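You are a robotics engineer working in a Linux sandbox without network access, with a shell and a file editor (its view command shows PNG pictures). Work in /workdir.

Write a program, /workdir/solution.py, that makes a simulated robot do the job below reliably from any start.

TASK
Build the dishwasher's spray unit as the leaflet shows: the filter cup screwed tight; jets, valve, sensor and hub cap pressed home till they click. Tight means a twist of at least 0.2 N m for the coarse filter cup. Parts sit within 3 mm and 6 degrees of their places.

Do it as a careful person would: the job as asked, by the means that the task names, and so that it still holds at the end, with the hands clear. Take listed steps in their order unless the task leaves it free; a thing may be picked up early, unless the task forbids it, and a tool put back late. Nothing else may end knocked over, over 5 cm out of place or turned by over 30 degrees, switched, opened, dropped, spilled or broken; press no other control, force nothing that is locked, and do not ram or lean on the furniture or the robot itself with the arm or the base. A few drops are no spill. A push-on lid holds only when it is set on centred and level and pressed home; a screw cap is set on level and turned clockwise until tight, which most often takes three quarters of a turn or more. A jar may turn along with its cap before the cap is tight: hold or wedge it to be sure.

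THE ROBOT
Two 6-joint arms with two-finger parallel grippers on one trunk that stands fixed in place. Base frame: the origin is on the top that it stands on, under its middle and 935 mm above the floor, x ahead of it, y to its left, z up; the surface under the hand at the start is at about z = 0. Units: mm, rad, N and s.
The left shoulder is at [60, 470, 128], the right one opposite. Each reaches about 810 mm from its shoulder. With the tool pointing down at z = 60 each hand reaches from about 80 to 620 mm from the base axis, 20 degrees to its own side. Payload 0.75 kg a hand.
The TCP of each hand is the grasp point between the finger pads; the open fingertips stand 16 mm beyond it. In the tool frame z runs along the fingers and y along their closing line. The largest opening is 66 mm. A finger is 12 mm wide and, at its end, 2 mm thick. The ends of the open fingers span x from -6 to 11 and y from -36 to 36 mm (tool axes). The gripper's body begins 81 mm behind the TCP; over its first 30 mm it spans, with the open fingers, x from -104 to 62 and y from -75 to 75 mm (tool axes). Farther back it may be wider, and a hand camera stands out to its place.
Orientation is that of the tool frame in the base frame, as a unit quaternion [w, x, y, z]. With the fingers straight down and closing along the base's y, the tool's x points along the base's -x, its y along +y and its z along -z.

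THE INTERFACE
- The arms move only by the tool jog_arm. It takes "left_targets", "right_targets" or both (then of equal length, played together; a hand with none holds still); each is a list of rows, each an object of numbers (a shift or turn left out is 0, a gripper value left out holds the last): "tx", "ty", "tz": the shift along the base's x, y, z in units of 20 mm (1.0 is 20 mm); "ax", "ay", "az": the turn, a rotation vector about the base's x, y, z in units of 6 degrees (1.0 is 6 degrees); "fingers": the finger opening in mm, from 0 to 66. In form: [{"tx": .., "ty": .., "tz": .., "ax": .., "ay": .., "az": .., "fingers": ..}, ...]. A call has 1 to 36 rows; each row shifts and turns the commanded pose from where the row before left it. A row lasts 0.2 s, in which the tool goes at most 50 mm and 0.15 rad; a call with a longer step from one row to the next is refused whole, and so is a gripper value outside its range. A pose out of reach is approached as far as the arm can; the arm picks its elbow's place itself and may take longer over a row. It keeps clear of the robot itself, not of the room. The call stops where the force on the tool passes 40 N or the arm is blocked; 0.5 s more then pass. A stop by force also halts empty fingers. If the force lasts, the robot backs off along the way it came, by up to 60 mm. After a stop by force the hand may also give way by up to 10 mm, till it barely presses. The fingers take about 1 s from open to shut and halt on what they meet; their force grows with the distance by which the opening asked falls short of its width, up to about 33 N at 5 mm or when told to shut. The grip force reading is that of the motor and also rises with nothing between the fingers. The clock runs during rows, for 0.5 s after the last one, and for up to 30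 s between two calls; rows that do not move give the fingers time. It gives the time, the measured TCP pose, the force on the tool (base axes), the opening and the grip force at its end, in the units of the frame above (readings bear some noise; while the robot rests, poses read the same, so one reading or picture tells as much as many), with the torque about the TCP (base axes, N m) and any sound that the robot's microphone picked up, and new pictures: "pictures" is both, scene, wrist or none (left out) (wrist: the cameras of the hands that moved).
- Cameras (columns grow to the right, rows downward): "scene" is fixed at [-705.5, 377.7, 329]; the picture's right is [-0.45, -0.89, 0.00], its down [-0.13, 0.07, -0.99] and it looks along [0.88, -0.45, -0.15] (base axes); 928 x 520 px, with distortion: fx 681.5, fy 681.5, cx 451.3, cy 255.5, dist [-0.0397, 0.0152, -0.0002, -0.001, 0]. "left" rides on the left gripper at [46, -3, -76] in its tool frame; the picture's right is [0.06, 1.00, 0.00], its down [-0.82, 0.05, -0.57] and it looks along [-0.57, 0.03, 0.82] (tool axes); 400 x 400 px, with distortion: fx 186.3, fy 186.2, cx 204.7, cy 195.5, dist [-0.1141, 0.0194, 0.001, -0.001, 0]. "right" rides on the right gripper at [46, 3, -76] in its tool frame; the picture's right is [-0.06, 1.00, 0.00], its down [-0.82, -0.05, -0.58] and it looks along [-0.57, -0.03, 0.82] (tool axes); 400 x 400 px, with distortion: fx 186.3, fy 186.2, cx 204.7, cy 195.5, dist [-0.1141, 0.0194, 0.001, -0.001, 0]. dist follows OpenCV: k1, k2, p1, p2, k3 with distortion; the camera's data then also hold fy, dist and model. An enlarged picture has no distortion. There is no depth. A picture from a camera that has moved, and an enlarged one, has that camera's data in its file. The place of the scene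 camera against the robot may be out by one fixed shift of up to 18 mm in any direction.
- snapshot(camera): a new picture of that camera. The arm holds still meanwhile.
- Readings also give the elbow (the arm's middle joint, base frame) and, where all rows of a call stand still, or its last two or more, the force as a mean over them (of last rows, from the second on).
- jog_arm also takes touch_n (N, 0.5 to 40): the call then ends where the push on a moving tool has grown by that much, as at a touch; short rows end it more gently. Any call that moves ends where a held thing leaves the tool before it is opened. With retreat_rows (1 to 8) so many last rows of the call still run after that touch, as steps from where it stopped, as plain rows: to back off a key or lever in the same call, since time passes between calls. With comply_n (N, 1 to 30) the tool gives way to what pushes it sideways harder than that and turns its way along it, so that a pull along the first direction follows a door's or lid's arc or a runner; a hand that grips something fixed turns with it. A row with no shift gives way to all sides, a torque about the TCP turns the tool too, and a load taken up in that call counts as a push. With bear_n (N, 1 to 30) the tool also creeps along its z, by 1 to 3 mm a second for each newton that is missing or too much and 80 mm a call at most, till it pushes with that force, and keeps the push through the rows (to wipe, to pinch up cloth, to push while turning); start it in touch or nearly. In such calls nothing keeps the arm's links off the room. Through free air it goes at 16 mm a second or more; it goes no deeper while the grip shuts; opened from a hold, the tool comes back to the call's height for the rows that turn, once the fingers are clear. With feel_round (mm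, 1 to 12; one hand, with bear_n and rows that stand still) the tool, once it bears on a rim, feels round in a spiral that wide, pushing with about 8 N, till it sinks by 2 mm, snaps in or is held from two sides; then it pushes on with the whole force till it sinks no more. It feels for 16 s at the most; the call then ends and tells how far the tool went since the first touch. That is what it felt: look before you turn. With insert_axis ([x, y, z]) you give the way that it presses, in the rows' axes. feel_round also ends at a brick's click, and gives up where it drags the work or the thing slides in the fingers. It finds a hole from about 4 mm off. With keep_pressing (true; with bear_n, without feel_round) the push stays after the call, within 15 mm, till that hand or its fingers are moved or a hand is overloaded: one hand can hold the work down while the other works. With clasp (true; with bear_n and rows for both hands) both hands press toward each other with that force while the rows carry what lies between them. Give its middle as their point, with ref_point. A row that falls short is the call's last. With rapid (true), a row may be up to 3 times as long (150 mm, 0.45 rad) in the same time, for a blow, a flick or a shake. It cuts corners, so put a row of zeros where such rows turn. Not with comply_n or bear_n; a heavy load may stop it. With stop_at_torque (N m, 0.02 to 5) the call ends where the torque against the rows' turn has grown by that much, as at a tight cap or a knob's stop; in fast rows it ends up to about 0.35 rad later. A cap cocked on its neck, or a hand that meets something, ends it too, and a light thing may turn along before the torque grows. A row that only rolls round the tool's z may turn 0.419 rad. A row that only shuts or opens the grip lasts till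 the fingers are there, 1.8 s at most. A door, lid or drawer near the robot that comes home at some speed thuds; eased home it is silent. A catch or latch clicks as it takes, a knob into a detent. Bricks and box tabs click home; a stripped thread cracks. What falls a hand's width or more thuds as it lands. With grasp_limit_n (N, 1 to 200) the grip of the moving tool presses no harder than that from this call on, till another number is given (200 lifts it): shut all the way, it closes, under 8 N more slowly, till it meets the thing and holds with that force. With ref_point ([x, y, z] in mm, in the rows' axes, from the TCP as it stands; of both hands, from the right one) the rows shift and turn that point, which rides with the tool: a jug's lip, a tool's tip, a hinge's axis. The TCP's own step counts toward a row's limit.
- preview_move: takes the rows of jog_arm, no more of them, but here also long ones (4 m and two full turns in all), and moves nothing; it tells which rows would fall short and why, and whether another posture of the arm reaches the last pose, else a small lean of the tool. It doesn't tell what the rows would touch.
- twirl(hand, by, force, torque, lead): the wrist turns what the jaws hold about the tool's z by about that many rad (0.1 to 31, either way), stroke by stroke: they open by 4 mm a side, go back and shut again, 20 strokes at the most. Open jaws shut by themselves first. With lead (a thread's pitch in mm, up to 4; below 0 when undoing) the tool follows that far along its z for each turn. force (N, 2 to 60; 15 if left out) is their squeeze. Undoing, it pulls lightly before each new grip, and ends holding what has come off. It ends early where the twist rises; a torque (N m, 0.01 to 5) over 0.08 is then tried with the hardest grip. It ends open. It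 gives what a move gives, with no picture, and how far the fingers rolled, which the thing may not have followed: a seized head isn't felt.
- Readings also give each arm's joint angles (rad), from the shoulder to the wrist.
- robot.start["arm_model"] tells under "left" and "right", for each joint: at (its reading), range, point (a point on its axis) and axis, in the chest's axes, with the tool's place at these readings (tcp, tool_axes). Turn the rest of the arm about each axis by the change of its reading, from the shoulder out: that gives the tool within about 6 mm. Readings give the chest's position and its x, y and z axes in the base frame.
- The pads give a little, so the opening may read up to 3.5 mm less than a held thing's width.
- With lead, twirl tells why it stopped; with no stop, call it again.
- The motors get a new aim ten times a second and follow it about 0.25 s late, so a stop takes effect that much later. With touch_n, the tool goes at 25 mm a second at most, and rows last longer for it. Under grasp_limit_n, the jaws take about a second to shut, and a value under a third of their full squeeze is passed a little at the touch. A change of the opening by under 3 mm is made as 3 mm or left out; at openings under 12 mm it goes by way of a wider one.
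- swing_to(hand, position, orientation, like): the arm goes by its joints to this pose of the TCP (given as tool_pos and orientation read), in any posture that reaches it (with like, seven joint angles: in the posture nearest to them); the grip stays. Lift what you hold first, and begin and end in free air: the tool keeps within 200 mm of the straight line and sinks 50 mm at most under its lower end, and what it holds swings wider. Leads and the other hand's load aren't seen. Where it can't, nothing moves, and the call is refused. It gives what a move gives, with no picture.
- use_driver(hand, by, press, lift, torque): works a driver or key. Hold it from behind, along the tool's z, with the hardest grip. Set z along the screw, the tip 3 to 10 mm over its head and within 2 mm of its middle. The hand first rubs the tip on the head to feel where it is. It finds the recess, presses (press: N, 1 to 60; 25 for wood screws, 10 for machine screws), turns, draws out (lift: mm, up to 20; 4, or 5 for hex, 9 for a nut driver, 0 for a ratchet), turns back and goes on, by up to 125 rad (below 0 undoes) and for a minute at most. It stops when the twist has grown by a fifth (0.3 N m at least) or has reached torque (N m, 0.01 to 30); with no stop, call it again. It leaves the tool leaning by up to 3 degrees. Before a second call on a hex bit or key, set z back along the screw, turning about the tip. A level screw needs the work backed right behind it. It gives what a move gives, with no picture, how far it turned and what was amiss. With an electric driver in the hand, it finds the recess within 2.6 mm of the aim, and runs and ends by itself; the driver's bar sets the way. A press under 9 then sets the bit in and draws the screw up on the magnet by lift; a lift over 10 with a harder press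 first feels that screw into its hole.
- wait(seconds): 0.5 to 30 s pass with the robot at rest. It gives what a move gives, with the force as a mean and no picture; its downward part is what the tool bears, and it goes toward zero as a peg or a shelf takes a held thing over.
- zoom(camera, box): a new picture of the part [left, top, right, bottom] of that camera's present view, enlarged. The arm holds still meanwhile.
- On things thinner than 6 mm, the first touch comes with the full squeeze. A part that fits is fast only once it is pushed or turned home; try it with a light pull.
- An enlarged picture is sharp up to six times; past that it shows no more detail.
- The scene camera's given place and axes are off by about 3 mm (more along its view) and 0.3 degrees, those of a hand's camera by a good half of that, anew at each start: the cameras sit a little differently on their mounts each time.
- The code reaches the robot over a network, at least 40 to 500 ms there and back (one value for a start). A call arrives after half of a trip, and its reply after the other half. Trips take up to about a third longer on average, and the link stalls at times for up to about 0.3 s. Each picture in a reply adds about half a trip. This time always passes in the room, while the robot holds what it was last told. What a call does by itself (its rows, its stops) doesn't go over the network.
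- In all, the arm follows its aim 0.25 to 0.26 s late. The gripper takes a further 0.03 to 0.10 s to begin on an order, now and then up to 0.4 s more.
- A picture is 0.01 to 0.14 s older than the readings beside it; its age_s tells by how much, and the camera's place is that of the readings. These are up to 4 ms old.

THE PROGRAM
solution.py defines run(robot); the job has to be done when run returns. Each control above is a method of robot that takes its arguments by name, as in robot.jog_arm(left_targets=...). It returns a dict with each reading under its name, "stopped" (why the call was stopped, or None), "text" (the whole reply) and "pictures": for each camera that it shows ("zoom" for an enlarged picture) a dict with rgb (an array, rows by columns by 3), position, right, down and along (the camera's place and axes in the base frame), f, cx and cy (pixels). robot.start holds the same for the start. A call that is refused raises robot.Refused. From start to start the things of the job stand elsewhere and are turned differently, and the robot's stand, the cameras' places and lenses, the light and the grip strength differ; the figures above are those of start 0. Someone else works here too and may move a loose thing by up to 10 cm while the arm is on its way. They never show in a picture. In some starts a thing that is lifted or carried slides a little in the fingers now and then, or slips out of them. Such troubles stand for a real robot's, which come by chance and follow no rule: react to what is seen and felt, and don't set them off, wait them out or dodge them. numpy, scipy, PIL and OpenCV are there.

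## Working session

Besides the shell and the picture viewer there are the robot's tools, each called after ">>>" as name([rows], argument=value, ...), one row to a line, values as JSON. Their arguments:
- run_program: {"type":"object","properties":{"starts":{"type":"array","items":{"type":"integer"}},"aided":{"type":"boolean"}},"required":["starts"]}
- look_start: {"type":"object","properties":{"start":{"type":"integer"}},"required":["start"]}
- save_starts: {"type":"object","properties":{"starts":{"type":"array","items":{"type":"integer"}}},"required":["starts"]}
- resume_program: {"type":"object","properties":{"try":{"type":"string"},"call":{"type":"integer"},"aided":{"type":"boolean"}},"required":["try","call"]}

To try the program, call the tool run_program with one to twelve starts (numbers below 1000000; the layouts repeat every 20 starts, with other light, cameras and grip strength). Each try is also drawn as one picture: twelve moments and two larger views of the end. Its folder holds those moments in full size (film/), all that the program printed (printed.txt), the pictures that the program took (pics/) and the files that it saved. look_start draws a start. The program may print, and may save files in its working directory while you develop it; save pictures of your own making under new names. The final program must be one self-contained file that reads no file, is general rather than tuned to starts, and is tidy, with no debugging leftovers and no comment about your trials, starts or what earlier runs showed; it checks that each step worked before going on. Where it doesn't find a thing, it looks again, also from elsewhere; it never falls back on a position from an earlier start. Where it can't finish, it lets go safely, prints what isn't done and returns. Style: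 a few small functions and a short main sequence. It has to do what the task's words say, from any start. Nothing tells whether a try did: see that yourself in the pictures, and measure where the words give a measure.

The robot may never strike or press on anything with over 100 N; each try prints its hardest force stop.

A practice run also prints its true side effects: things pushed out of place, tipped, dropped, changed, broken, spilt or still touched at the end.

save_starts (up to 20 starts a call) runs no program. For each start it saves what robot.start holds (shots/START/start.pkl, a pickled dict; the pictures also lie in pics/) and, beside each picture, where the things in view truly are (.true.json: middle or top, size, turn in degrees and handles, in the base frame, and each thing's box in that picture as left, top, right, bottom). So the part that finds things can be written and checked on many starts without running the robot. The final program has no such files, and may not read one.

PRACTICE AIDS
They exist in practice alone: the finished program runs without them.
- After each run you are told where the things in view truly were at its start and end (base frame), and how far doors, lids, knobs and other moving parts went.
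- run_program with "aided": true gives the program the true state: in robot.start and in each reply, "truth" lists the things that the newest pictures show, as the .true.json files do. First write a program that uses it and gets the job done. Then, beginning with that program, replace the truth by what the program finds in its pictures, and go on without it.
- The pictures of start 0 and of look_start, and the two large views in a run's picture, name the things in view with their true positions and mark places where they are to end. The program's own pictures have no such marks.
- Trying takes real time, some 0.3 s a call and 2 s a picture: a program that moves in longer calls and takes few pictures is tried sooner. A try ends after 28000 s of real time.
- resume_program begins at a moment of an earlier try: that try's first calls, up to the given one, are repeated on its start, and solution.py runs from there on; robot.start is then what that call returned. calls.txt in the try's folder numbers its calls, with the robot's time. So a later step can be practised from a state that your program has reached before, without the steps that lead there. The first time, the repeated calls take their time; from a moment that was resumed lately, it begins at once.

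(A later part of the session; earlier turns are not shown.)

```bash
cd /workdir && cat src/d_hand.py src/e_room.py
```

```text
# ---------------------------------------------------------------- one hand

# How far the readings may be out: joint zeros, sag per N m, the camera's mount, the arm's stand.
ERROR_SPREAD = np.r_[[2 * DEG] * 6, np.multiply((0, 0.1, 0.2, 1, 1, 0), DEG), 2, 2, 2, [0.3 * DEG] * 3,
                     2, 2, 2, 0.3 * DEG, 0.3 * DEG, 0]
STIFFNESS = np.array([95, 240, 210, 50, 55, 25])                   # N m per rad
STICTION = np.array([0.0048, 0.003, 0.0098, 0.0028, 0.0028, 0.0075])  # rad that a joint stays short of its aim
LEAD = np.array([-STICTION, STICTION])
GRIND = np.array([0, 0.0014, 0, 0, 0, 0])                          # more of that per N m of the arm's weight
DROOP = np.array([0, 0.003, 0.003, 0.02, 0.009, 0])                # rad per N m of the arm's weight
ROW_KEYS, ROW_UNITS = ('tx', 'ty', 'tz', 'ax', 'ay', 'az'), np.repeat((20, 6 * DEG), 3)
ROW_GRAIN = np.repeat((0.1, 0.01 * DEG), 3)                        # what the robot rounds a row to
PINCH = np.array([2.0, 0, 16])                                     # the point between the fingertips (tool frame)
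FINGER = ((16, (-3, 7), (0, 2.5)), (-32, (-21, 19), (5, 24)), (-48, (-27, 27), (7, 28)), (-74, (-19, 19), (8, 28)))


def reading_pose(at, *axes):
    return pose(at, Rotation.from_matrix(np.transpose(axes)).as_rotvec())


def finger_blinds(opening):
    """Corners (tool frame) of what the hand hides from its camera, with a small margin."""
    finger = np.vstack([grid(np.add(xs, (-1, 1.5)), np.add(ys, (opening / 2 - 1.2, opening / 2 + 1.5)), [z + 1])
                        for z, xs, ys in FINGER])
    return [finger, finger * (1, -1, 1), grid((-19, 0), np.linspace(-75, 75, 9), (-72, -90))]


class Hand:
    """Moves one arm in true poses, making up for the errors of its readings and for its soft, sticky joints."""

    def __init__(self, robot, bench, name):
        self.robot, self.bench, self.readings, self.name, self.side = robot, bench, bench.readings, name, SIDES[name]
        tool = reading_pose(robot.start[name + '_tool_pos'], *robot.start['arm_model'][name]['tool_axes'])
        self.picture = robot.start['pictures'][name]
        self.mount = inv(tool) @ reading_pose(*(self.picture[key] for key in ('position', 'right', 'down', 'along')))
        self.errors = np.zeros(len(ERROR_SPREAD))
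        self.lead = LEAD
        self.forget_aim()
        self.home = pose((290, -400 * self.side, 230)) @ attitude(0)
        self.held = self.grasp = self.picked_at = None
        self.mishaps = []      # the poses at which a step went wrong

    def forget_aim(self):
        self.aim, self.aim_is_known = self.joints, False
        self.command = chain(self.side, self.aim)[0]

    def call(self, control, **arguments):
        try:
            reply = getattr(self.robot, control)(**arguments)
        except self.robot.Refused as refusal:
            reply = {'stopped': str(refusal), 'text': ''}
        self.readings.update(reply)
        self.bench.heard += ''.join(line for line in reply['text'].splitlines() if 'heard' in line)
        if self.held:
            self.held.pose = self.tool @ inv(self.grasp)
        if reply['stopped']:
            for hand in self.bench.hands:
                if hand is self or hand.name + '_targets' in arguments:
                    hand.forget_aim()
            raise Trouble(reply['stopped'])
        return reply

    @property
    def joints(self):
        """The joint readings, sharpened by the finer reading of the tool's place."""
        q = np.delete(self.readings[self.name + '_joint angles'], 2)
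        tool, places, axes = chain(self.side, q)
        levers = np.cross(axes, tool[:3, 3] - places).T
        return q + np.linalg.lstsq(levers, self.readings[self.name + '_tool_pos'] - tool[:3, 3], rcond=0.05)[0]

    @property
    def other(self):
        return next(hand for hand in self.bench.hands if hand is not self)

    @property
    def opening(self):
        return self.readings[self.name + '_opening']

    @property
    def tool(self):
        return self.true_pose(self.joints, self.errors)

    def above(self, tool):
        return self.tool[2, 3] - tool[2, 3]

    def true_pose(self, q, errors, torques=None):
        torques = weight_torques(self.side, q) if torques is None else torques
        return pose(errors[18:21], errors[21:]) @ chain(self.side, q + errors[:6] + errors[6:12] * torques)[0]

    def lens(self, errors):
        return pose(errors[12:15], errors[15:18]) @ self.mount

    def joints_at(self, tool):
        """The joint readings at which the tool truly has this pose, or None if it is out of reach."""
        q = joints_for(self.side, inv(pose(self.errors[18:21], self.errors[21:])) @ tool)
        readings = q - self.errors[:6] - self.errors[6:12] * weight_torques(self.side, q)
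        return readings if q[2] > LOWEST[2] and np.all((readings > LOWEST) & (readings < HIGHEST)) else None

    def aim_for(self, q, way):
        """What the motors must aim at for the joints to come to rest at q, coming that way."""
        share, weight = np.clip(0.5 + way / 0.003, 0, 1), weight_torques(self.side, q)
        return q - DROOP * weight + (2 * share - 1) * GRIND * abs(weight) + (1 - share) * self.lead[0] + share * self.lead[1]

    def swing(self, q):
        self.aim = self.aim_for(q, q - self.joints)
        self.command = chain(self.side, self.aim)[0]
        self.call('swing_to', hand=self.name, position=self.command[:3, 3].tolist(), like=np.insert(self.aim, 2, 0).tolist(),
                  orientation=np.roll(Rotation.from_matrix(self.command[:3, :3]).as_quat(), 1).tolist())
        self.aim_is_known = True

    def rows(self, aims):
        """The rows that take the motors through these aims: one for each, or more where they lie far apart."""
        rows = []
        for aim in aims:
            number, excess = 1, 1.0
            while excess >= 1:
                number = int(np.ceil(number * excess))
                frames = [chain(self.side, q)[0] for q in np.linspace(self.aim, aim, number + 1)]
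                excess = max((norm(gap(a, b).reshape(2, 3), axis=1) / (45, 0.14)).max() for a, b in zip(frames, frames[1:]))
            for frame in frames[1:]:
                step = (gap(self.command, frame) / ROW_GRAIN).round() * ROW_GRAIN
                rows.append(dict(zip(ROW_KEYS, (step / ROW_UNITS).tolist())))
                self.command = moved(self.command, step)
            self.aim = aim
        return rows

    def jog(self, aims, fingers=None, **options):
        rows = self.rows(aims)
        if fingers is not None:
            rows[0]['fingers'] = float(fingers)
        for i in range(0, len(rows), 36):
            self.call('jog_arm', **{self.name + '_targets': rows[i:i + 36]}, **options)

    def load(self, q, force):
        """How much farther the motors must aim for the fingertips to push with this force."""
        tool, places, axes = chain(self.side, q)
        return np.cross(axes, put(tool, 20 * Z) - places) @ force / 1000 / STIFFNESS

    def follow(self, path, fingers=None):
        """Goes through these joint angles and comes to rest at the last."""
        aims, rest = [], self.joints
        for q in path:
            if q is None:
                raise Trouble('out of reach')
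            aims.append(self.aim_for(q, q - rest))
            rest = np.clip(rest, q - 0.0015, q + 0.0015)
        self.jog(aims + [aims[-1], self.aim_for(q, 0)], fingers)

    def glide(self, target, stride=20, fingers=None):
        """Goes straight to the pose, at first about stride mm a row and then ever more slowly."""
        start = self.tool
        step = gap(start, target)
        number = int(2 * max(norm(step[:3]) / stride, norm(step[3:]) / 0.13)) + 2
        self.follow([self.joints_at(moved(start, (1 - left ** 2) * step)) for left in np.arange(number)[::-1] / number], fingers)

    def settle(self, target, within=0.5, tries=5, **options):
        """Glides through free air till the pose is met, learning how far the joints stay behind."""
        for _ in range(tries):
            before = self.joints
            self.glide(target, **options)
            q = self.joints_at(target)
            went = np.array([q - before < -0.002, q - before > 0.002])
            self.lead = np.clip(self.lead + 0.15 * went * np.clip(q - self.joints, -0.005, 0.005), LEAD - 0.004, LEAD + 0.004)
            if norm(gap(self.tool, target)[:3] * (1, 1, 0.4)) < within:
                break

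    def grip(self, opening, **options):
        self.jog([self.aim], opening, **options)
        return self.opening

    def look(self, points=None):
        """A picture, enlarged on these points if there are any."""
        if points is None:
            picture = self.call('snapshot', camera=self.name)['pictures'][self.name]
        else:
            pixels = View(self.picture, self.tool @ self.lens(self.errors)).pixels(points)
            half = np.clip(np.ptp(pixels, axis=0).max() / 2 + 12, 34, 199)
            middle = np.clip((pixels.min(0) + pixels.max(0)) / 2, half, 400 - half)
            box = np.r_[middle - half, middle + half].round().astype(int).tolist()
            picture = self.call('zoom', camera=self.name, box=box)['pictures']['zoom']
        return self.view(picture, self.joints, self.opening)

    def view(self, picture, q, opening):
        tool = self.true_pose(q, self.errors)
        view = View(picture, tool @ self.lens(self.errors), [put(tool, blind) for blind in finger_blinds(opening)])
        view.hand, view.tool, view.source = self, tool, (picture, q, opening)
        return view


def calibrate(hands, sightings, sump):
    """Finds the errors of the arms' readings and the sump's place from sightings (view, fit) of the sump."""
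    notes = []
    for view, found in sightings:
        spread = inv(found.certainty + 1e-6 * np.eye(6)) + np.diag([0.3] * 3 + [0.001] * 3) ** 2
        q = view.source[1]
        notes.append((view.hand, q, weight_torques(view.hand.side, q), inv(view.camera) @ found.pose,
                      np.linalg.cholesky(inv(spread)).T))

    def unpack(x):
        return moved(sump, np.r_[x[:2], 0, 0, 0, x[2] * DEG]), dict(zip(hands, x[3:].reshape(len(hands), -1) * ERROR_SPREAD))

    def misses(x):
        place, errors = unpack(x)
        return np.concatenate([weigh @ gap(place, hand.true_pose(q, errors[hand], torques) @ hand.lens(errors[hand]) @ seen)
                               for hand, q, torques, seen, weigh in notes] + [x[3:]])

    place, errors = unpack(least_squares(misses, np.zeros(3 + len(hands) * len(ERROR_SPREAD)), x_scale=10,
                                         loss='soft_l1', f_scale=2, max_nfev=15).x)
    for hand in hands:
        hand.errors = errors[hand]
    return place


# ---------------------------------------------------------------- keeping clear of things

HAND_BODY = (((-74, (-19, 19), (-75, 75)), (-98, (-24, 24), (-75, 75))),                                    # rail
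             ((-73, (40, 61), (-9, 9)), (-93, (30, 62), (-12, 12)), (-110, (20, 50), (-12, 12))),           # camera
             ((-97, (-104, -100), (-22, 22)), (-118, (-114, -40), (-22, 22)), (-138, (-75, -40), (-22, 22))),  # bracket
             ((-98, (-36, 32), (-40, 40)), (-140, (-38, 32), (-30, 30))))                                   # motor
ARM_BASE = Shape('arm base', [Solid(0, 22, 108), Solid(0, 80, 80), Solid(0, 165, 62)])
MAST = Shape('mast', [Solid(0, 62, 48), Solid(0, 160, 35, x=-5), Solid(0, 500, 40, x=-35)])
FIXTURES = [Thing(MAST, pose())] + [Thing(ARM_BASE, pose(shoulder(side) * (1, 1, 0))) for side in SIDES.values()]
UNSEEN = grid(steps(100, 700, 15), steps(-700, 700, 15), [135])     # what is kept clear of until the counter is known


class Bench:
    """The two hands and all that is known to be on the counter."""

    def __init__(self, robot):
        self.readings = dict(robot.start)
        self.hands = [Hand(robot, self, name) for name in SIDES]
        self.sump, self.loose, self.heard = None, [], ''
        self.errand = None     # the hand that set out last, and where to
        self.clutter = UNSEEN

    @property
    def things(self):
        return FIXTURES + self.loose + (self.sump.family() if self.sump else [])

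    def fitted(self, shape):
        return next((thing for thing in self.sump.family() if thing.shape is shape), None)

    def mishaps_at(self, frame):
        return sum(norm((mishap - frame)[:2, 3]) < 30 for hand in self.hands for mishap in hand.mishaps)

    def lacks(self, shape):
        return sum(thing.shape is shape for thing in self.things) < KIT.count(shape)


@cache
def hand_points(opening):
    """Points (tool frame) that stand for the hand, and how far each is to keep from things."""
    finger = np.vstack([cloud(FINGER[:2], 7), cloud(FINGER[1:], 14)]) + opening / 2 * Y
    points = np.vstack([finger, finger * (1, -1, 1)] + [cloud(slices, 19) for slices in HAND_BODY])
    return points, np.minimum(0.8 + 0.07 * (16 - points[:, 2]), 10)


def wide(opening):
    """The opening through which a hand looks before it works with this one."""
    return np.clip(opening + 9, 34, 66)


def link_points(side, q):
    """Points along the middle of the upper arm, and of the forearm up to the hand."""
    tool, places, _ = chain(side, q)
    return np.linspace(places[1], places[2], 12), np.vstack([np.linspace(places[2], places[4], 12), put(tool, -165 * Z)])


def strain(side, tools):
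    """How awkward each pose is for the arm; infinite if it is out of reach."""
    q, tilt = joints_for(side, tools), np.arccos(np.clip(-tools[:, 2, 2], -1, 1))
    is_reached = np.all((q > LOWEST + 0.14) & (q < HIGHEST - 0.14), 1) & (q[:, 4] > 0.25) & (tilt < 60 * DEG)
    terms = tilt / 0.8, 0.5 / (q[:, 2] - 0.19), q[:, 3] / 2.5, 0.35 / (q[:, 4] + 0.01), q[:, 5] / 4
    return np.where(is_reached, np.square(terms).sum(0), np.inf)


class Space:
    """The room that a hand has while the other one stands at a given pose, or else at home."""

    def __init__(self, hand, other_tool=None, without=(), besides=()):
        other, other_tool = hand.other, hand.other.home if other_tool is None else other_tool
        forearm = link_points(other.side, joints_for(other.side, other_tool))[1]
        self.hand, self.things = hand, [t for t in (*hand.bench.things, *besides) if t not in (hand.held, *without)]
        self.tree = cKDTree(np.vstack([hand.bench.clutter, put(other_tool, hand_points(20)[0])]
                                      + [forearm + 35 * way for way in (X, Y, Z, -X, -Y, -Z)]))

    def distance(self, points):
        return np.minimum(clearance(points, self.things), self.tree.query(points, distance_upper_bound=76)[0] - 6)

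    def gaps(self, tool, opening):
        """How far the points of hand and forearm are from things at this pose, and how far they are to keep."""
        points, margins = hand_points(round(opening))
        points = put(tool, points)
        upper_arm, forearm = link_points(self.hand.side, joints_for(self.hand.side, tool))
        if np.any(points[:, 2] < margins) or cKDTree(np.vstack([upper_arm, forearm[:-5]])).query(points)[0].min() < 45:
            return 0 * margins, margins
        return np.r_[self.distance(points), self.distance(forearm).min() - 32], np.r_[margins, 10]

    def room(self, tool, opening):
        """How many times over the arm has the room that it needs at this pose."""
        return np.divide(*self.gaps(tool, opening)).min()

    def leeway(self, tool, opening):
        """How many mm the arm, with what it holds, has to spare at this pose."""
        hand = self.hand
        load = put(tool @ inv(hand.grasp), hand.held.shape.points) if hand.held else put(tool, [PINCH])
        return min(np.subtract(*self.gaps(tool, opening)).min(), self.distance(load).min() + 5, load[:, 2].min() + 5)

    def easiest(self, tools, opening, rise):
        """The pose, out of these, that is best reached from this far above, and what it costs."""
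        strains = np.maximum(strain(self.hand.side, tools), strain(self.hand.side, pose(rise * Z) @ tools))
        for mishap in self.hand.mishaps:
            strains += 4 * (norm((tools - mishap)[:, :2, 3], axis=1) < 25) * (norm((tools - mishap)[:, :3, :3], axis=(1, 2)) < 0.25)
        best, least = None, np.inf
        for i in np.argsort(strains):
            if strains[i] + 0.2 >= least:
                break
            room = self.room(tools[i], opening)
            if room > 1:
                room = min(room, *(self.room(up(tools[i], height), wide(opening)) for height in (rise, 75)))
            cost = strains[i] + 1.5 * max(0, 2.5 - room) ** 2
            if room > 1 and cost < least:
                best, least = tools[i], cost
        return best, least


def climb(hand, q, level):
    """Joint angles that take the tool up to that level: straight while the arm reaches, then from the shoulder."""
    tool, path = hand.true_pose(q, hand.errors), [q]
    for rise in np.arange(25, level - tool[2, 3] + 13, 25):
        q = hand.joints_at(up(tool, rise))
        path.append(q if q is not None and q[2] > 0.5 and q[4] > 0.2 else path[-1] - (0, 0.045, 0, 0, 0, 0))
    return path


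def route(hand, target, opening):
    """Joint angles for the clearest way to the target: up, across (with the arm drawn in, if need be) and down."""
    space, start, end = Space(hand, hand.other.tool), hand.joints, hand.joints_at(target)
    best, least = None, np.inf

    def leeways(path, width=max(hand.opening, opening)):
        return np.array([space.leeway(hand.true_pose(q, hand.errors), width) for q in path])

    if end is None:
        raise Trouble('out of reach')
    for via in [], [np.r_[q[0], hand.joints_at(hand.home)[1:5], q[5]] for q in (start, end)]:
        for level in (0, 90, 130, 170, 210, 250, 300):
            out, back = climb(hand, start, level), climb(hand, end, level)
            corners = [out[-1], *via, back[-1]]
            across = leeways(np.vstack([steps(a, b, (0.03, 0.03, 0.04, 0.08, 0.08, 0.12)) for a, b in zip(corners, corners[1:])]))
            risk = norm(np.maximum(18 - across, 0))
            if risk < least and across.min() > 0 and np.all(np.r_[leeways(out[2:]), leeways(back[1:], opening)] > -4):
                best, least = out + corners + back[::-1], risk
            if least == 0:
                return best
    if best is None:
        raise Trouble('no clear way for the %s hand' % hand.name)
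    return best


def travel(hand, target, opening=None, alone=True):
    """Takes the hand to the target through free air. If it is to work alone, the other hand goes home first."""
    if alone:
        park(hand.other)
    if not hand.aim_is_known:
        hand.follow(climb(hand, hand.joints, min(hand.tool[2, 3] + 60, 230)))
        hand.swing(hand.joints)
    hand.bench.errand = hand, target
    path = route(hand, target, opening or hand.opening)
    hand.follow(path, opening)
    if norm(gap(hand.tool, target)[:3]) > 8:
        hand.follow(path[-1:])
    if norm(gap(hand.tool, target)[:3]) > 10:
        hand.forget_aim()
        raise Trouble('the %s hand did not arrive' % hand.name)


def park(hand):
    if norm(gap(hand.tool, hand.home)[:3]) > 20:
        travel(hand, hand.home, alone=False)
```

```bash
cd /workdir && cat src/f_find.py src/g_survey.py src/h_plan.py
```

```text
# ---------------------------------------------------------------- finding the things

CELL = 2.5
COUNTER = grid(steps(-20, 730, CELL), steps(-720, 560, CELL), [0]).reshape(len(steps(-20, 730, CELL)), -1, 3)


def patch(size):
    return cv2.getStructuringElement(cv2.MORPH_ELLIPSE, (int(size / CELL) | 1,) * 2)


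def top_view(views, known, height, tint, floor=0):
    """A map of how much of the tint there is at that height: the median of the views that show each place."""
    layers, places = [], COUNTER + (floor + height) * Z
    bodies = [put(thing.pose, solid.corners()) for thing in known for solid in thing.shape.solids]
    bodies = [corners for corners in bodies if corners[:, 2].max() > floor + 0.5]
    for view in views:
        near = norm(places - view.eye, axis=-1) < 1.8 * view.eye[2]
        pixels = np.full(near.shape + (2,), -1.0)
        pixels[near] = view.pixels(places[near])
        likeness = view.rgb @ tint - 2 * abs(view.rgb @ np.cross(tint, unit(np.ones(3))))
        likeness = np.float32(likeness if tint in (LIGHT, DARK) else np.maximum(likeness, 0))
        layers.append(np.where(view.sample(pixels, cv2.erode(view.free_of(bodies), None)), view.sample(pixels, likeness), np.inf))
    layers = np.sort(layers, 0)
    shown = np.isfinite(layers).sum(0)
    median = np.take_along_axis(layers, np.maximum(shown[None] - (tint is LIGHT), 0) // 2, 0)[0]
    return np.where(shown, median, np.median(median[shown > 0]))


def spots(bench, views, mark, floor, number, known):
    """The places that look most like the mark, each with its strength."""
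    middle, inner, outer, tint = mark
    radii = np.hypot(*np.meshgrid(*[np.arange(-16, 17) * CELL] * 2))
    inside = (radii >= inner) & (radii <= outer)
    around = [radii < inner - 2] * (inner > 0) + [(radii > outer + 1) & (radii < outer + 8)]
    likeness = top_view(views, known, middle[2], tint, floor)
    strength = np.min([cv2.filter2D(likeness, -1, inside / inside.sum() - rest / rest.sum(), borderType=cv2.BORDER_REPLICATE)
                       for rest in around], 0)
    if floor:
        strength *= clearance(COUNTER + floor * Z, [bench.sump]) < 2
    peaks = (strength == cv2.dilate(strength, patch(22))) & (strength > 3)
    peaks[peaks] = cKDTree(bench.clutter).query(COUNTER[peaks] + 25 * Z)[0] > 8
    return sorted(zip(strength[peaks], COUNTER[peaks] + floor * Z), key=lambda spot: -spot[0])[:number]


def resting_poses(shape, place):
    """The ways, unlike in their outline, in which a round part may rest on that place."""
    headings = () if not shape.lies else turns(6) / 2 if shape.disc else turns(20)
    return [shape.resting(place, 0)] + [shape.resting(place, heading, shape.lies) for heading in headings]


def guesses(bench, views, shape, floor=0, slack=5):
    """Where the shape's marks suggest it: for each such place its strength and the poses it may have there."""
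    known = FIXTURES if shape is SUMP else bench.things
    if len(shape.marks) == 1:
        return [(strength, resting_poses(shape, place))
                for strength, place in spots(bench, views, shape.marks[0], floor, KIT.count(shape) + 2, known)]
    marks = [(np.multiply(mark[0], (1, 1, 0)), spots(bench, views, mark, floor, 25, known)) for mark in shape.marks]
    pairs = [(min(s, t), [pose(a, (bearing(b - a) - bearing(second - first)) * Z) @ pose(-first)])
             for (first, ones), (second, others) in combinations(marks, 2)
             for s, a in ones for t, b in others if abs(norm(b - a) - norm(second - first)) < slack + 0.03 * norm(b - a)]
    return sorted(pairs, key=lambda pair: -pair[0])[:4 * shape.spins]


def sliding(thing, shift, turn, play=1.0):
    """The doubt of a resting thing's pose: it may have slid and turned; the rest is the camera's own play."""
    is_round = thing.shape.spins > 2 and abs(thing.axis[2]) > 0.9
    return shift, shift, 1.5 * play, 0.005 * play, 0.005 * play, 0 if is_round else turn


def best_fit(views, known, shape, poses):
    """The pose, out of these, that is borne out best by three of the views with a good sight of the place."""
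    first = Thing(shape, poses[0])
    views = sorted(views, key=lambda view: -unhidden(view, first.points, known).mean() ** 2 / norm(first.middle - view.eye))[:5]

    def refit(view, frame, search):
        return fit(view, Thing(shape, frame), sliding(Thing(shape, frame), search, 0.2, 0.2), search, known)

    starts = sorted((refit(view, frame, 0.3 * shape.width + 2) for view in views[:2 + 2 * (len(poses) == 1)] for frame in poses), reverse=True)
    rounds = [sorted(refit(view, start.pose, 4) for view in views)[-3:] for start in starts[:4]]
    return max(Fit(np.mean([found.score for found in fits[fits[0].count == 0:]]), max(fits).pose) for fits in rounds)


def find_parts(bench, views, shapes, floor=0):
    """Adds those of the missing parts of these shapes that the views show resting at that height."""
    for shape in dict.fromkeys(shapes):
        guessed = guesses(bench, views, shape, floor) if bench.lacks(shape) else []
        fits = [(strength, best_fit(views, bench.things, shape, poses))
                for strength, poses in guessed if strength > 0.3 * guessed[0][0]]
        for strength, found in sorted(fits, key=lambda entry: -entry[0] * entry[1].score ** 4 * 0.4 ** bench.mishaps_at(entry[1].pose)):
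            part = Thing(shape, found.pose, floor)
            is_new = clearance(part.middle[None], bench.things)[0] > 3
            log('.cand', shape.name, float(strength), found.score, part.middle, is_new)
            if found.score > 0.42 and is_new and bench.lacks(shape):
                bench.loose.append(part)


def sight_sump(view, guess):
    sump, found = view.hand.bench.sump, Fit(0, guess)
    for doubt, search in ((10, 10, 10, 0.05, 0.05, 0.1), 25), ((20, 20, 20, 0.1, 0.1, 0.1), 0):
        load = [Thing(part.shape, found.pose @ inv(sump.pose) @ part.pose) for part in sump.family()[1:]] if sump else []
        found = fit(view, Thing(SUMP, found.pose), doubt, search, load)
    return found


def find_sump(bench, views):
    """The sump's rough pose, from views that need not agree with each other."""
    fits = [sight_sump(view, poses[0]) for view in views for _, poses in guesses(bench, [view], SUMP, slack=9)]
    fits += [sight_sump(view, bench.sump.pose) for view in views if bench.sump]
    best = max(fits, key=lambda found: found.count * found.score ** 4, default=Fit())
    if best.score < 0.5:
        raise Trouble('the sump is not to be seen')
    return Thing(SUMP, best.pose).rested()


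def find_clutter(views, known):
    """Points on the large light things about: a wire basket, and boards that lie or lean back."""
    light = top_view(views, known, 10, LIGHT)
    light *= (clearance(COUNTER, known) > 12) / np.median(light)
    filled = cv2.morphologyEx(np.uint8(light > 1.7), cv2.MORPH_CLOSE, patch(40))
    cv2.drawContours(filled, cv2.findContours(filled, cv2.RETR_EXTERNAL, cv2.CHAIN_APPROX_SIMPLE)[0], -1, 1, cv2.FILLED)
    large = filled & cv2.dilate(cv2.erode(filled, patch(140)), patch(200))
    solid = cv2.morphologyEx(np.uint8(light > 1.5), cv2.MORPH_OPEN, patch(25))
    basket = large & (cv2.blur(large * (solid - 0.33), (81, 81)) < 0)
    slopes = 1.6 * CELL * cv2.distanceTransform(large - basket, cv2.DIST_L2, 3)
    heights = large * np.maximum(slopes, np.where(cv2.dilate(basket, patch(160)), 125, 30))
    return np.vstack([COUNTER[::4, ::4][heights[::4, ::4] >= z] + z * Z for z in range(25, 270, 16)])


# ---------------------------------------------------------------- looking

STATIONS = ((240, 500), (380, 470), (470, 370), (440, 190), (360, 90), (250, 90), (140, 140), (190, 300))


def look_from(hand, tools):
    """The view from the first of these poses that the hand can take, if there is one."""
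    space = Space(hand)
    for tool, cost in zip(tools, strain(hand.side, np.array(tools))):
        if cost < 4 and space.leeway(tool, 66) > 20:
            travel(hand, tool, 66)
            return [hand.look()]
    return []


def overview(bench, heading):
    """Views of the whole counter from above."""
    return [view for hand in bench.hands for x, y in STATIONS
            for view in look_from(hand, [pose((x, -y * hand.side, z)) @ attitude(heading * hand.side) for z in (220, 190)])]


def orbit(hand, centre):
    """Views of that point with the wrist in many postures."""
    outward, views = unit((centre - shoulder(hand.side)) * (1, 1, 0)), []
    for heading, tilt in ((150, -25), (120, -45), (60, -25), (10, -25), (0, 0), (-60, -5), (-100, -30), (-150, -45)):
        facing = attitude(bearing(outward) + heading * DEG, tilt * DEG) @ pose((28, 0, -158))
        views += look_from(hand, [pose(centre - back * outward) @ facing for back in range(0, 260, 20)])
    return views


def survey(bench, heading):
    """Finds the sump, measures the arms' errors on it, and then finds all else."""
    views = overview(bench, heading)
    sump = find_sump(bench, views)
    near_views = [view for hand in bench.hands[::-1] for view in orbit(hand, put(sump, (25, 0, 60)))]
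    sightings = [(view, found) for view in views + near_views
                 if (found := sight_sump(view, sump)).score > 0.7 and found.count > 100]
    log('sightings', [view.hand.name[0] + '%d' % (found.score * 100) for view, found in sightings])
    if any(sum(view.hand is hand for view, _ in sightings) < 5 for hand in bench.hands):
        raise Trouble('the sump is not seen well enough')
    bench.sump = Thing(SUMP, calibrate(bench.hands, sightings, sump), is_home=True)
    log('sump', g6(np.eye(4), bench.sump.pose), [hand.errors[:6] / DEG for hand in bench.hands])
    views = [view.hand.view(*view.source) for view in views + near_views]
    for heading in 0.8, -0.8, None:
        bench.clutter = UNSEEN
        find_parts(bench, views, [ARM])
        bench.clutter = find_clutter(views, bench.things)
        find_parts(bench, views, KIT)
        log('found', len(bench.loose), draw_map(bench, views))
        if heading is None or not any(map(bench.lacks, KIT)):
            break
        views += overview(bench, heading)


def search(bench, heading):
    """Looks how the sump and the spray arm on it stand now, and for the missing parts, on the counter and on the sump."""
    views, arm = overview(bench, heading), bench.fitted(ARM)
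    sump = find_sump(bench, views)
    log('sump again', g6(bench.sump.pose, sump))
    if abs(put(sump, SUMP.corners) - put(bench.sump.pose, SUMP.corners)).max() > 6:
        bench.sump.move_to(sump)
    if arm:
        others = [thing for thing in bench.things if thing not in arm.family()]
        found = best_fit(views, others, ARM, [arm.pose @ pose(turn=angle * Z) for angle in steps(-1.5, 1.5, 0.1)])
        log('arm again', found.score, g6(arm.pose, found.pose))
        arm.move_to(pose(arm.at, bearing(found.pose[:, 0]) * Z))
    for floor in 0, DECK + 1:
        find_parts(bench, views, KIT, floor)
    log('found', len(bench.loose), draw_map(bench, views))


def measure(view, thing, doubt, reach=0.0, least=0.33):
    """The pose in which the view shows the thing."""
    found = fit(view, thing, doubt, reach, [other for other in view.hand.bench.things if other is not thing])
    log('see', thing.shape.name, found.score, found.count, g6(thing.pose, found.pose))
    if found.score < least:
        raise Trouble('the %s is not where it was' % thing.shape.name)
    return found.pose


def is_reversed(view, part):
    """Looks for the disc on the end that is taken for the top. Tells whether the other end is the likelier top."""
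    shape, top = part.shape, put(part.pose, part.shape.height * Z)
    if not shape.disc or unit(view.eye - top) @ part.axis < 0.55:
        return False
    pixels, scale = view.pixels(put(part.pose, circle(0, 0, shape.height, shape.disc))), view.scale(top)
    shifts = grid(*[steps(-1.5, 1.5, 0.15) * scale] * 2)
    strength = contrast(view, pixels[:, None] + shifts, unit(pixels - pixels.mean(0)), np.zeros((len(pixels), 3)), 0.25 * scale)
    part.discs = part.discs[0] + (np.log(np.median(strength, 0).max() / (np.percentile(strength, 30) + 0.3) + 0.1),), part.discs[1]
    log('disc', shape.name, np.round(part.discs[0], 1), np.round(part.discs[1], 1), 'facing', unit(view.eye - top) @ part.axis, crop(view, top))
    at_top, at_foot = (np.mean(looks or 1.0) for looks in part.discs)
    return at_top < at_foot


def examine(hand, part):
    """Measures a loose part from close by. Returns its pose as this hand sees it."""
    shape, others = part.shape, [thing for thing in hand.bench.things if thing is not part]
    view = hand.look(np.vstack([part.points + offset for offset in circle(0, 0, 0, 9)[::9]]))
    found = fit(view, part, sliding(part, 5, 0.15, 0.6), 8, others)
    if found.score < 0.6:
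        poses = [part.pose] + (resting_poses(shape, (*part.middle[:2], part.floor)) if shape.lies else [])
        found = best_fit([view], others, shape, poses)
    part.pose = Thing(shape, found.pose, part.floor).rested()
    hand.bench.loose.remove(part)
    part.pose = seen = measure(view, part, sliding(part, 3, 0.1, 0.6), least=0.47)
    hand.bench.loose.append(part)
    if is_reversed(view, part):
        part.reverse()
    part.pose = part.rested()
    return seen


def check_grasp(hand):
    """Measures how the part sits in the fingers. Tells whether its top is at the end that was taken for it."""
    part, view = hand.held, hand.look(hand.held.points)
    axes, lever = view.tool[:3, :3], part.at - put(view.tool, PINCH)
    doubt = np.block([[axes, np.cross(axes.T, lever).T], [0 * axes, axes]]) * (1.5, 1, 1.2, 0.02, 0.06, 0.03)
    tipped = [Thing(part.shape, view.tool @ pose(PINCH, angle * Y) @ pose(-PINCH) @ inv(view.tool) @ part.pose)
              for angle in (0, 0.12, -0.12, 0.24, -0.24)]
    part.pose = max(tipped, key=lambda thing: fit(view, thing, doubt, 3).score + 0.08 * (thing is tipped[0])).pose
    part.pose = measure(view, part, doubt, 3)
    log('  in hand', g6(inv(hand.grasp), inv(view.tool) @ part.pose))
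    was_wrong = is_reversed(view, part)
    if was_wrong:
        part.reverse()
        hand.picked_at = hand.picked_at @ part.shape.flip
    hand.grasp = inv(part.pose) @ view.tool
    return not was_wrong


def sight_guide(hand, shape, spot):
    """The pose of a fitted thing as this hand sees it round that spot of it."""
    bench, guide = hand.bench, hand.bench.fitted(shape)
    if shape is ARM:
        seen = measure(hand.look(), guide, (1.5, 1.5, 1, 0.02, 0.02, 0.08), 10)
        guide.move_to(pose(guide.at, bearing(seen[:, 0]) * Z))
    else:
        is_covered = hand.held and hand.held.shape is STRAINER
        sump = measure(hand.look(), bench.sump, (3, 3, 1.5, 0.004, 0.004, 0.003 if is_covered else 0.04), 8)
        seen = sump @ inv(bench.sump.pose) @ guide.pose
        bench.sump.move_to(Thing(SUMP, sump).rested())
    others = [thing for thing in bench.things if thing is not guide]
    close = fit(hand.look(put(seen, circle(*spot, 35))), Thing(shape, seen), (0.8, 0.8, 0.8, 0.002, 0.002, 0.002), 0, others)
    log('close', shape.name, close.score, close.count, g6(seen, close.pose))
    return close.pose if close.score > 0.4 else seen


# ---------------------------------------------------------------- choosing how to take things

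RISE = 30     # how far above its work a hand stops to look


@dataclass(eq=False)
class Seat:
    shape: Shape
    guide: Shape        # what the part goes into or onto
    at: tuple           # where its foot comes to rest, in the guide's frame
    mouth: float        # how far above that it first meets the guide
    fit: str = 'loose'  # or 'click', 'tight' or 'screw'
    ledges: tuple = ()  # further heights at which it may catch

    def frame(self, guide_pose):
        """The part's upright pose in this seat."""
        return pose(put(guide_pose, self.at), bearing(guide_pose[:, 0]) * Z)


# In the leaflet's order.
SEATS = [Seat(SENSOR, SUMP, (*SENSOR_PORT, 45.2), 6.8, 'click'), Seat(VALVE, SUMP, (*VALVE_PORT, 45.2), 6.8, 'click'),
         Seat(TUBE, SUMP, (WELL, 0, 11.7), 32.3), Seat(STRAINER, SUMP, (0, 0, 44.5), 90.5, ledges=(37.5, 14.2)),
         Seat(CUP, TUBE, (0, 0, 4.7), 42.3, 'screw'),
         Seat(SEAL, SUMP, (0, 0, 82), 53, 'tight'), Seat(BEARING, SUMP, (0, 0, 90.3), 44.7), Seat(ARM, SUMP, (0, 0, 100.5), 34.5),
         Seat(THRUST, SUMP, (0, 0, 118.5), 16.5), Seat(CAP, SUMP, (0, 0, 126.5), 8.5, 'click'),
         *(Seat(WASH_JET, ARM, (x, 0, 13), 5.3, 'click') for x in INNER_SOCKETS),
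         *(Seat(DRIVE_JET, ARM, (x, 0, 13), 5.3, 'click') for x in END_SOCKETS)]


def free_seats(bench):
    return [seat for seat in SEATS if all(thing.seat is not seat for thing in bench.things)]


@dataclass(eq=False)
class Hold:
    hand: Hand
    grasp: np.ndarray     # the tool's pose in the part's frame

    def tools(self, thing):
        """The tool poses in which the hold fits the thing where it is."""
        return thing.pose @ spins(thing.shape.spins) @ self.grasp


def grasp_at(point, slant, bite, heading=0.0):
    return pose(point) @ attitude(heading, -slant * DEG) @ pose(bite * Z - PINCH)


def grasps(shape):
    """The firm ways to hold a part: from its top, and ever more from its side."""
    firm = [grasp_at(shape.grip, slant, shape.bite - 2.5 * abs(np.sin(2 * slant * DEG)), heading)
            for slant in ((0, 20, 33, 39, 45, 52, 65, 90, 110, -90) if shape.lies else (0, 18, 33))
            for heading in turns(1 + (shape.spins == 1))]
    return firm + [shape.flip @ grasp_at(shape.grip, 45, 2.8)] * bool(shape.disc)


def cramped_grasps(shape):
    """More ways to get a peg out of a tight place: with the very fingertips, across it or from end to end."""
    middle = shape.height / 2 * Z
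    level = [grasp_at(middle, side * slant, 2.5) for slant in range(50, 131, 10) for side in (1, -1)]
    level.append(pose(middle, np.pi / 2 * X) @ pose(2.5 * Z - PINCH))
    return [pose(turn=roll * DEG * Z) @ grasp for grasp in level for roll in (0, 7.5, -7.5) if shape.disc]


def touches(point, leans=(0, 18, 33, 45)):
    """Tool poses in which the fingertips, upright or leaning, touch this point from above."""
    return np.vstack([pose(point) @ spins(16) @ attitude(0, -lean * DEG) @ pose(5 * (lean > 0) * X - PINCH)
                      for lean in leans])


def prop_spot(arm, seat):
    """Where the spray arm is to be held down while a jet is pressed into this seat: at its other end."""
    end = END_SOCKETS[seat.at[0] < 0]
    return end, 0, 32.5 if any(jet.seat.at[0] == end for jet in arm.bears) else 13.5


def prop_pose(hand, seat):
    arm = hand.bench.fitted(ARM)
    return Space(hand).easiest(touches(put(arm.pose, prop_spot(arm, seat)) + 10 * Z), 0, RISE)


def space_at(hand, seat, part):
    """The room for a hand that works at this seat, and what the other hand's help there costs."""
    prop, cost = prop_pose(hand.other, seat) if seat and seat.guide is ARM else (None, 0)
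    return Space(hand, prop, [part]), cost


def resting_places(bench, part):
    """The part as it could be set down on the free places of the counter."""
    shape, places = part.shape, grid(steps(110, 470, 45), steps(-360, 360, 45), [0])
    columns = places[:, None] + steps(0, 120, 20)[:, None] * Z
    is_free = Space(bench.hands[0], without=[part]).distance(columns).min(1) > shape.width / 2 + 30
    attitudes = [(0, 0)] + [(heading, shape.lies) for heading in turns(12) if shape.lies]
    return [Thing(shape, shape.resting(place, *angles)) for place in places[is_free] for angles in attitudes
            if shape.spins > 2]


def stays_in_reach(bench, part, place):
    """Whether the part, if left in this place, can still be taken with ease once the spray arm is on."""
    top_works = Thing(TOP_WORKS, bench.sump.pose)
    for hand in bench.hands:
        space = Space(hand, without=[part], besides=[top_works])
        if any(space.easiest(Hold(hand, grasp).tools(place), part.shape.gape(grasp), RISE)[1] < 2.5 for grasp in grasps(part.shape)):
            return True
    return False


def plan(bench, part, starts, goals):
    """The cheapest chain of holds and resting places that takes the part from one of the starts to one of the goals."""
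    holds = [Hold(hand, grasp) for hand in bench.hands for grasp in grasps(part.shape)]
    makeshifts = [Hold(hand, grasp) for hand in bench.hands for grasp in cramped_grasps(part.shape)]
    places, spaces = goals + resting_places(bench, part), cache(lambda hand, seat: space_at(hand, seat, part))
    tickets, reached = count(), set()
    queue = [(0, next(tickets), None, [start]) for start in starts]
    while queue:
        cost, _, unchecked, chain_so_far = heappop(queue)
        last = chain_so_far[-1]
        if last in reached or cost == np.inf:
            continue
        if unchecked:
            hold, place, estimate = unchecked
            space, help_cost = spaces(hold.hand, place.seat)
            rise = RISE + (place.seat.mouth if place.seat else 0)
            cost += help_cost + space.easiest(hold.tools(place), part.shape.gape(hold.grasp), rise)[1] - estimate
            heappush(queue, (cost, next(tickets), None, chain_so_far))
        elif last in goals:
            log('plan', part.shape.name, float(cost), tell(chain_so_far))
            return chain_so_far
        else:
            reached.add(last)
            for following in set(places if isinstance(last, Hold) else holds + makeshifts * (last in starts)) - reached:
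                hold, place = (last, following) if isinstance(last, Hold) else (following, last)
                estimate = strain(hold.hand.side, hold.tools(place)).min()
                detour = 7 * (place not in goals) if following is place else 12 * (hold not in holds)
                heappush(queue, (cost + estimate + detour, next(tickets), (hold, place, estimate), chain_so_far + [following]))
    raise Trouble('no way to take the %s to its place' % part.shape.name)
```

```bash
cd /workdir && cat tools/cp.py && cat rg trb smoke && ./rg 027_start28 640 680 'push|cand' 220
```

```text
"""load(run, n) -> Bench restored from a checkpoint, offline"""
import sys,time; sys.path.insert(0,'/workdir/tools')
import show
from show import *
L=[]; show.log=lambda *a: L.append(a)
src=open('/workdir/src/z_dev.py').read()
exec('import pickle as _pickle\n'+src[src.index('def g6'):src.index('class _Spy')]+src[src.index('def tell'):src.index('def crop')]+src[src.index('def _pack'):src.index('def checkpoint')]+src[src.index('def restore'):src.index('_init = ')],show.__dict__)
from show import *
class R:
    class Refused(Exception): pass
    def __init__(s,start): s.start=start
def load(run,n=None):
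    d=rundir(run); b=Bench(R(pickle.load(open(d+'/start.pkl','rb')))); f=sorted(glob.glob(d+'/s0*.pkl')+glob.glob(d+'/s1*.pkl'))
    f=[x for x in f if n is None or int(x[-8:-4])<=n][-1]; show.restore(b,f); b.d=d; return b
def at_call(b,n):
    for c in calls(b.d)[:n]: b.readings.update({k:v for k,v in c[2].items() if k.startswith(('left','right'))})
def plot(b,tools=(),out='/workdir/tmp/a.png',k=1.0):
    W=int(1300*k);H=int(800*k); im=np.full((H,W,3),255,np.uint8); px=lambda p:np.c_[(600-p[:,1])*k,(750-p[:,0])*k].round().astype(np.int32)
    for p,u in zip(b.clutter,px(b.clutter)): cv2.circle(im,tuple(u.tolist()),2,(int(255-p[2]*.9),150,int(p[2]*.9)),-1)
    for t in b.things:
        for so in t.shape.solids: cv2.polylines(im,[cv2.convexHull(px(put(t.pose,so.corners())))],True,(0,130,0))
    for h,T in tools:
        for u in px(put(T,hand_points(20)[0])): cv2.circle(im,tuple(u.tolist()),1,(0,0,255) if h.side>0 else (255,0,0),-1)
        for seg in link_points(h.side,joints_for(h.side,T)): cv2.polylines(im,[px(seg)],False,(0,0,0),2)
    cv2.imwrite(out,im)
def views_of(b,lo,hi):
    out=[]
    for n in range(lo,hi+1):
        w=calls(b.d)[n-1][2].get('view')
        if w: out.append(next(h for h in b.hands if h.name==w['hand']).view(*getview(b.d,n).source))
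    return out
#!/bin/bash
# rg RUN lo hi [drop pattern] : log lines of these calls
awk -v a=$2 -v b=$3 '$1+0>=a && $1+0<=b' /workdir/runs/$1/log.txt | grep -vE "\.cand|${4:-XXXX}" | tr -s ' ' | sed -E 's/^ ?([0-9]+) [0-9.]+ /\1 /; s/\[ /[/g; s/-0\. /0 /g; s/\. / /g' | cut -c1-${5:-110}
#!/bin/bash
# tr BATCH : troubles of each try
for d in /workdir/runs/$1*; do echo "# ${d##*/} $(tail -1 $d/log.txt | tr -s ' ')"; grep -E "TROUBLE|pop|thud|crack|REFUSED" $d/log.txt | tr -s ' ' | sed -E 's/^ ?([0-9]+) [0-9.]+ (TROUBLE )?/\1 /' | cut -c1-${2:-100} | paste -sd';' ; grep -A60 CRASH $d/log.txt | grep -E "^ *File|Error" | tail -4 | tr -s ' ' | paste -sd' '; done | grep -v '^$'
#!/bin/bash
# smoke RUN... : offline logic test, two at a time
cd /workdir; bash build.sh; printf '%s\n' "$@" | xargs -P2 -n1 python3 tools/fake.py
for r in "$@"; do echo "# $r"; grep -A40 CRASH tmp/fake$r/log.txt | grep -v '\^\|~~' | tail -9; grep -E "TROUBLE|END|found" tmp/fake$r/log.txt; done
643 prop right [0.3 0.4 0.2 0 -0.1 0.1]
645 see spray arm 0.75 87 [-0.6 -0.1 -0.3 -0.6 0.1 -0.3]
646 close spray arm 0.87 239 [0.3 -0.1 0.1 0.1 0 0.1]
647 lean 0.69 [0 0.5 1.9 -0.6 0 0 ]
649 above [0.2 -0.3 -0.1 0.1 0.1 0.1]
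650 lower 1.30 [0.2 0 2.6 -0.2 -0.1 -0.1] [-1.4, -0.3, 0.9]
656 * jog_arm heard: snap
660 PRESSED wash jet True 2.00 7.00 0.84 88 [-0.4 0.6 -0.1 1.5 1.2 0.1] guide 0.77 106 [-0.4 -0.7 -0.7]
660 === step cpu 118
660 plan wash jet 3.20 (391,247,-144) > L52 > seat-85
663 see wash jet 0.79 128 [0 0 -0.7 0 0 0 ]
663 disc wash jet [0.5] [] facing 0.74 
663 plan wash jet 11.26 (394,246,35) > L110 > (155,180,29) > L45 > seat-85
665 see wash jet 0.72 128 [0 0 -0.4 0 0 0 ]
669 at grasp [0.2 -0.1 0 0 0.1 0 ]
670 grip 12.50 33.00
672 see wash jet 0.73 57 [-0.4 0.3 0.6 0.9 -1.3 -0.2]
672 in hand [1.1 -0.5 -2 -0.1 -5.3 0.2]
672 TROUBLE no way to take the wash jet to its place
674 CRASH Traceback (most recent call last):
674 END real 1891 cpu 127
```

```bash
cd /workdir && ./rg 027_start30 355 378 'push|cand' 200 | head -20; ./rg 027_start35 350 372 'push|cand|head' 200 | head -20
```

```text
355 grip 17.90 32.80
357 see wash jet 0.65 77 [-1.3 0.7 0.5 -0.3 -0.1 0.1]
357 in hand [-1 1.2 -0.5 0.1 0.4 -0.1]
357 plan wash jet 0.23 Re90 > (380,-360,119)
359 see wash jet 0.77 77 [0.2 -0.1 -0.3 0.1 0.9 0.2]
359 in hand [-0.1 -0.2 0.3 -0.6 0.7 -0.2]
362 set down [-0.4 0.1 -0.1 0.1 -0.1 -0.1]
364 plan wash jet 1.83 (430,-65,-169) > R65 > (200,135,-90)
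366 see wash jet 0.79 126 [0 0 0 0 0 -0.]
366 disc wash jet [0.5] [] facing 0.62 
366 plan wash jet 10.26 (430,-65,10) > R90 > (110,45,-30) > L90 > (245,135,-59)
368 see wash jet 0.85 125 [0 0 0.6 0 0 0 ]
372 at grasp [-0.9 -0.9 -1 -0.1 0.2 -0.1]
373 grip 12.50 33.10
375 see wash jet 0.80 58 [0.7 -0.2 1.1 -0.2 1 0.2]
375 in hand [0.6 0.4 -1.1 0 -1 -0.2]
375 TROUBLE no way to take the wash jet to its place
378 CRASH Traceback (most recent call last):
378 END real 928 cpu 77
352 at grasp [0.7 0.3 1.5 0.1 -0.1 0.2]
353 grip 12.60 28.30
355 see drive jet 0.86 59 [-0.6 -0.4 -1.7 1.6 -0.3 0.3]
355 in hand [0.5 0.5 1.7 0 -1.6 -0.3]
355 plan drive jet 0.22 R92 > (380,-360,-150)
357 see drive jet 0.88 59 [0.1 0.1 -0.2 0.1 -0.2 0 ]
357 in hand [-0.1 0 0.2 0 -0.2 0 ]
360 set down [-0.2 -0.2 -0.2 0.1 -0.2 0 ]
362 plan wash jet 2.03 (390,-14,-146) > R90 > (425,-315,59)
364 see wash jet 0.74 132 [0 0 -0.2 0 0 0 ]
366 at grasp [0.2 -0.2 -1.2 -0.2 0 0 ]
367 grip 12.60 27.40
369 see wash jet 0.67 75 [-0.2 -0.4 1.3 0.9 -1.5 0.5]
369 in hand [-0.3 0.3 -1.3 -0.1 1.8 -0.5]
369 TROUBLE no way to take the wash jet to its place
372 CRASH Traceback (most recent call last):
372 END real 865 cpu 84
```

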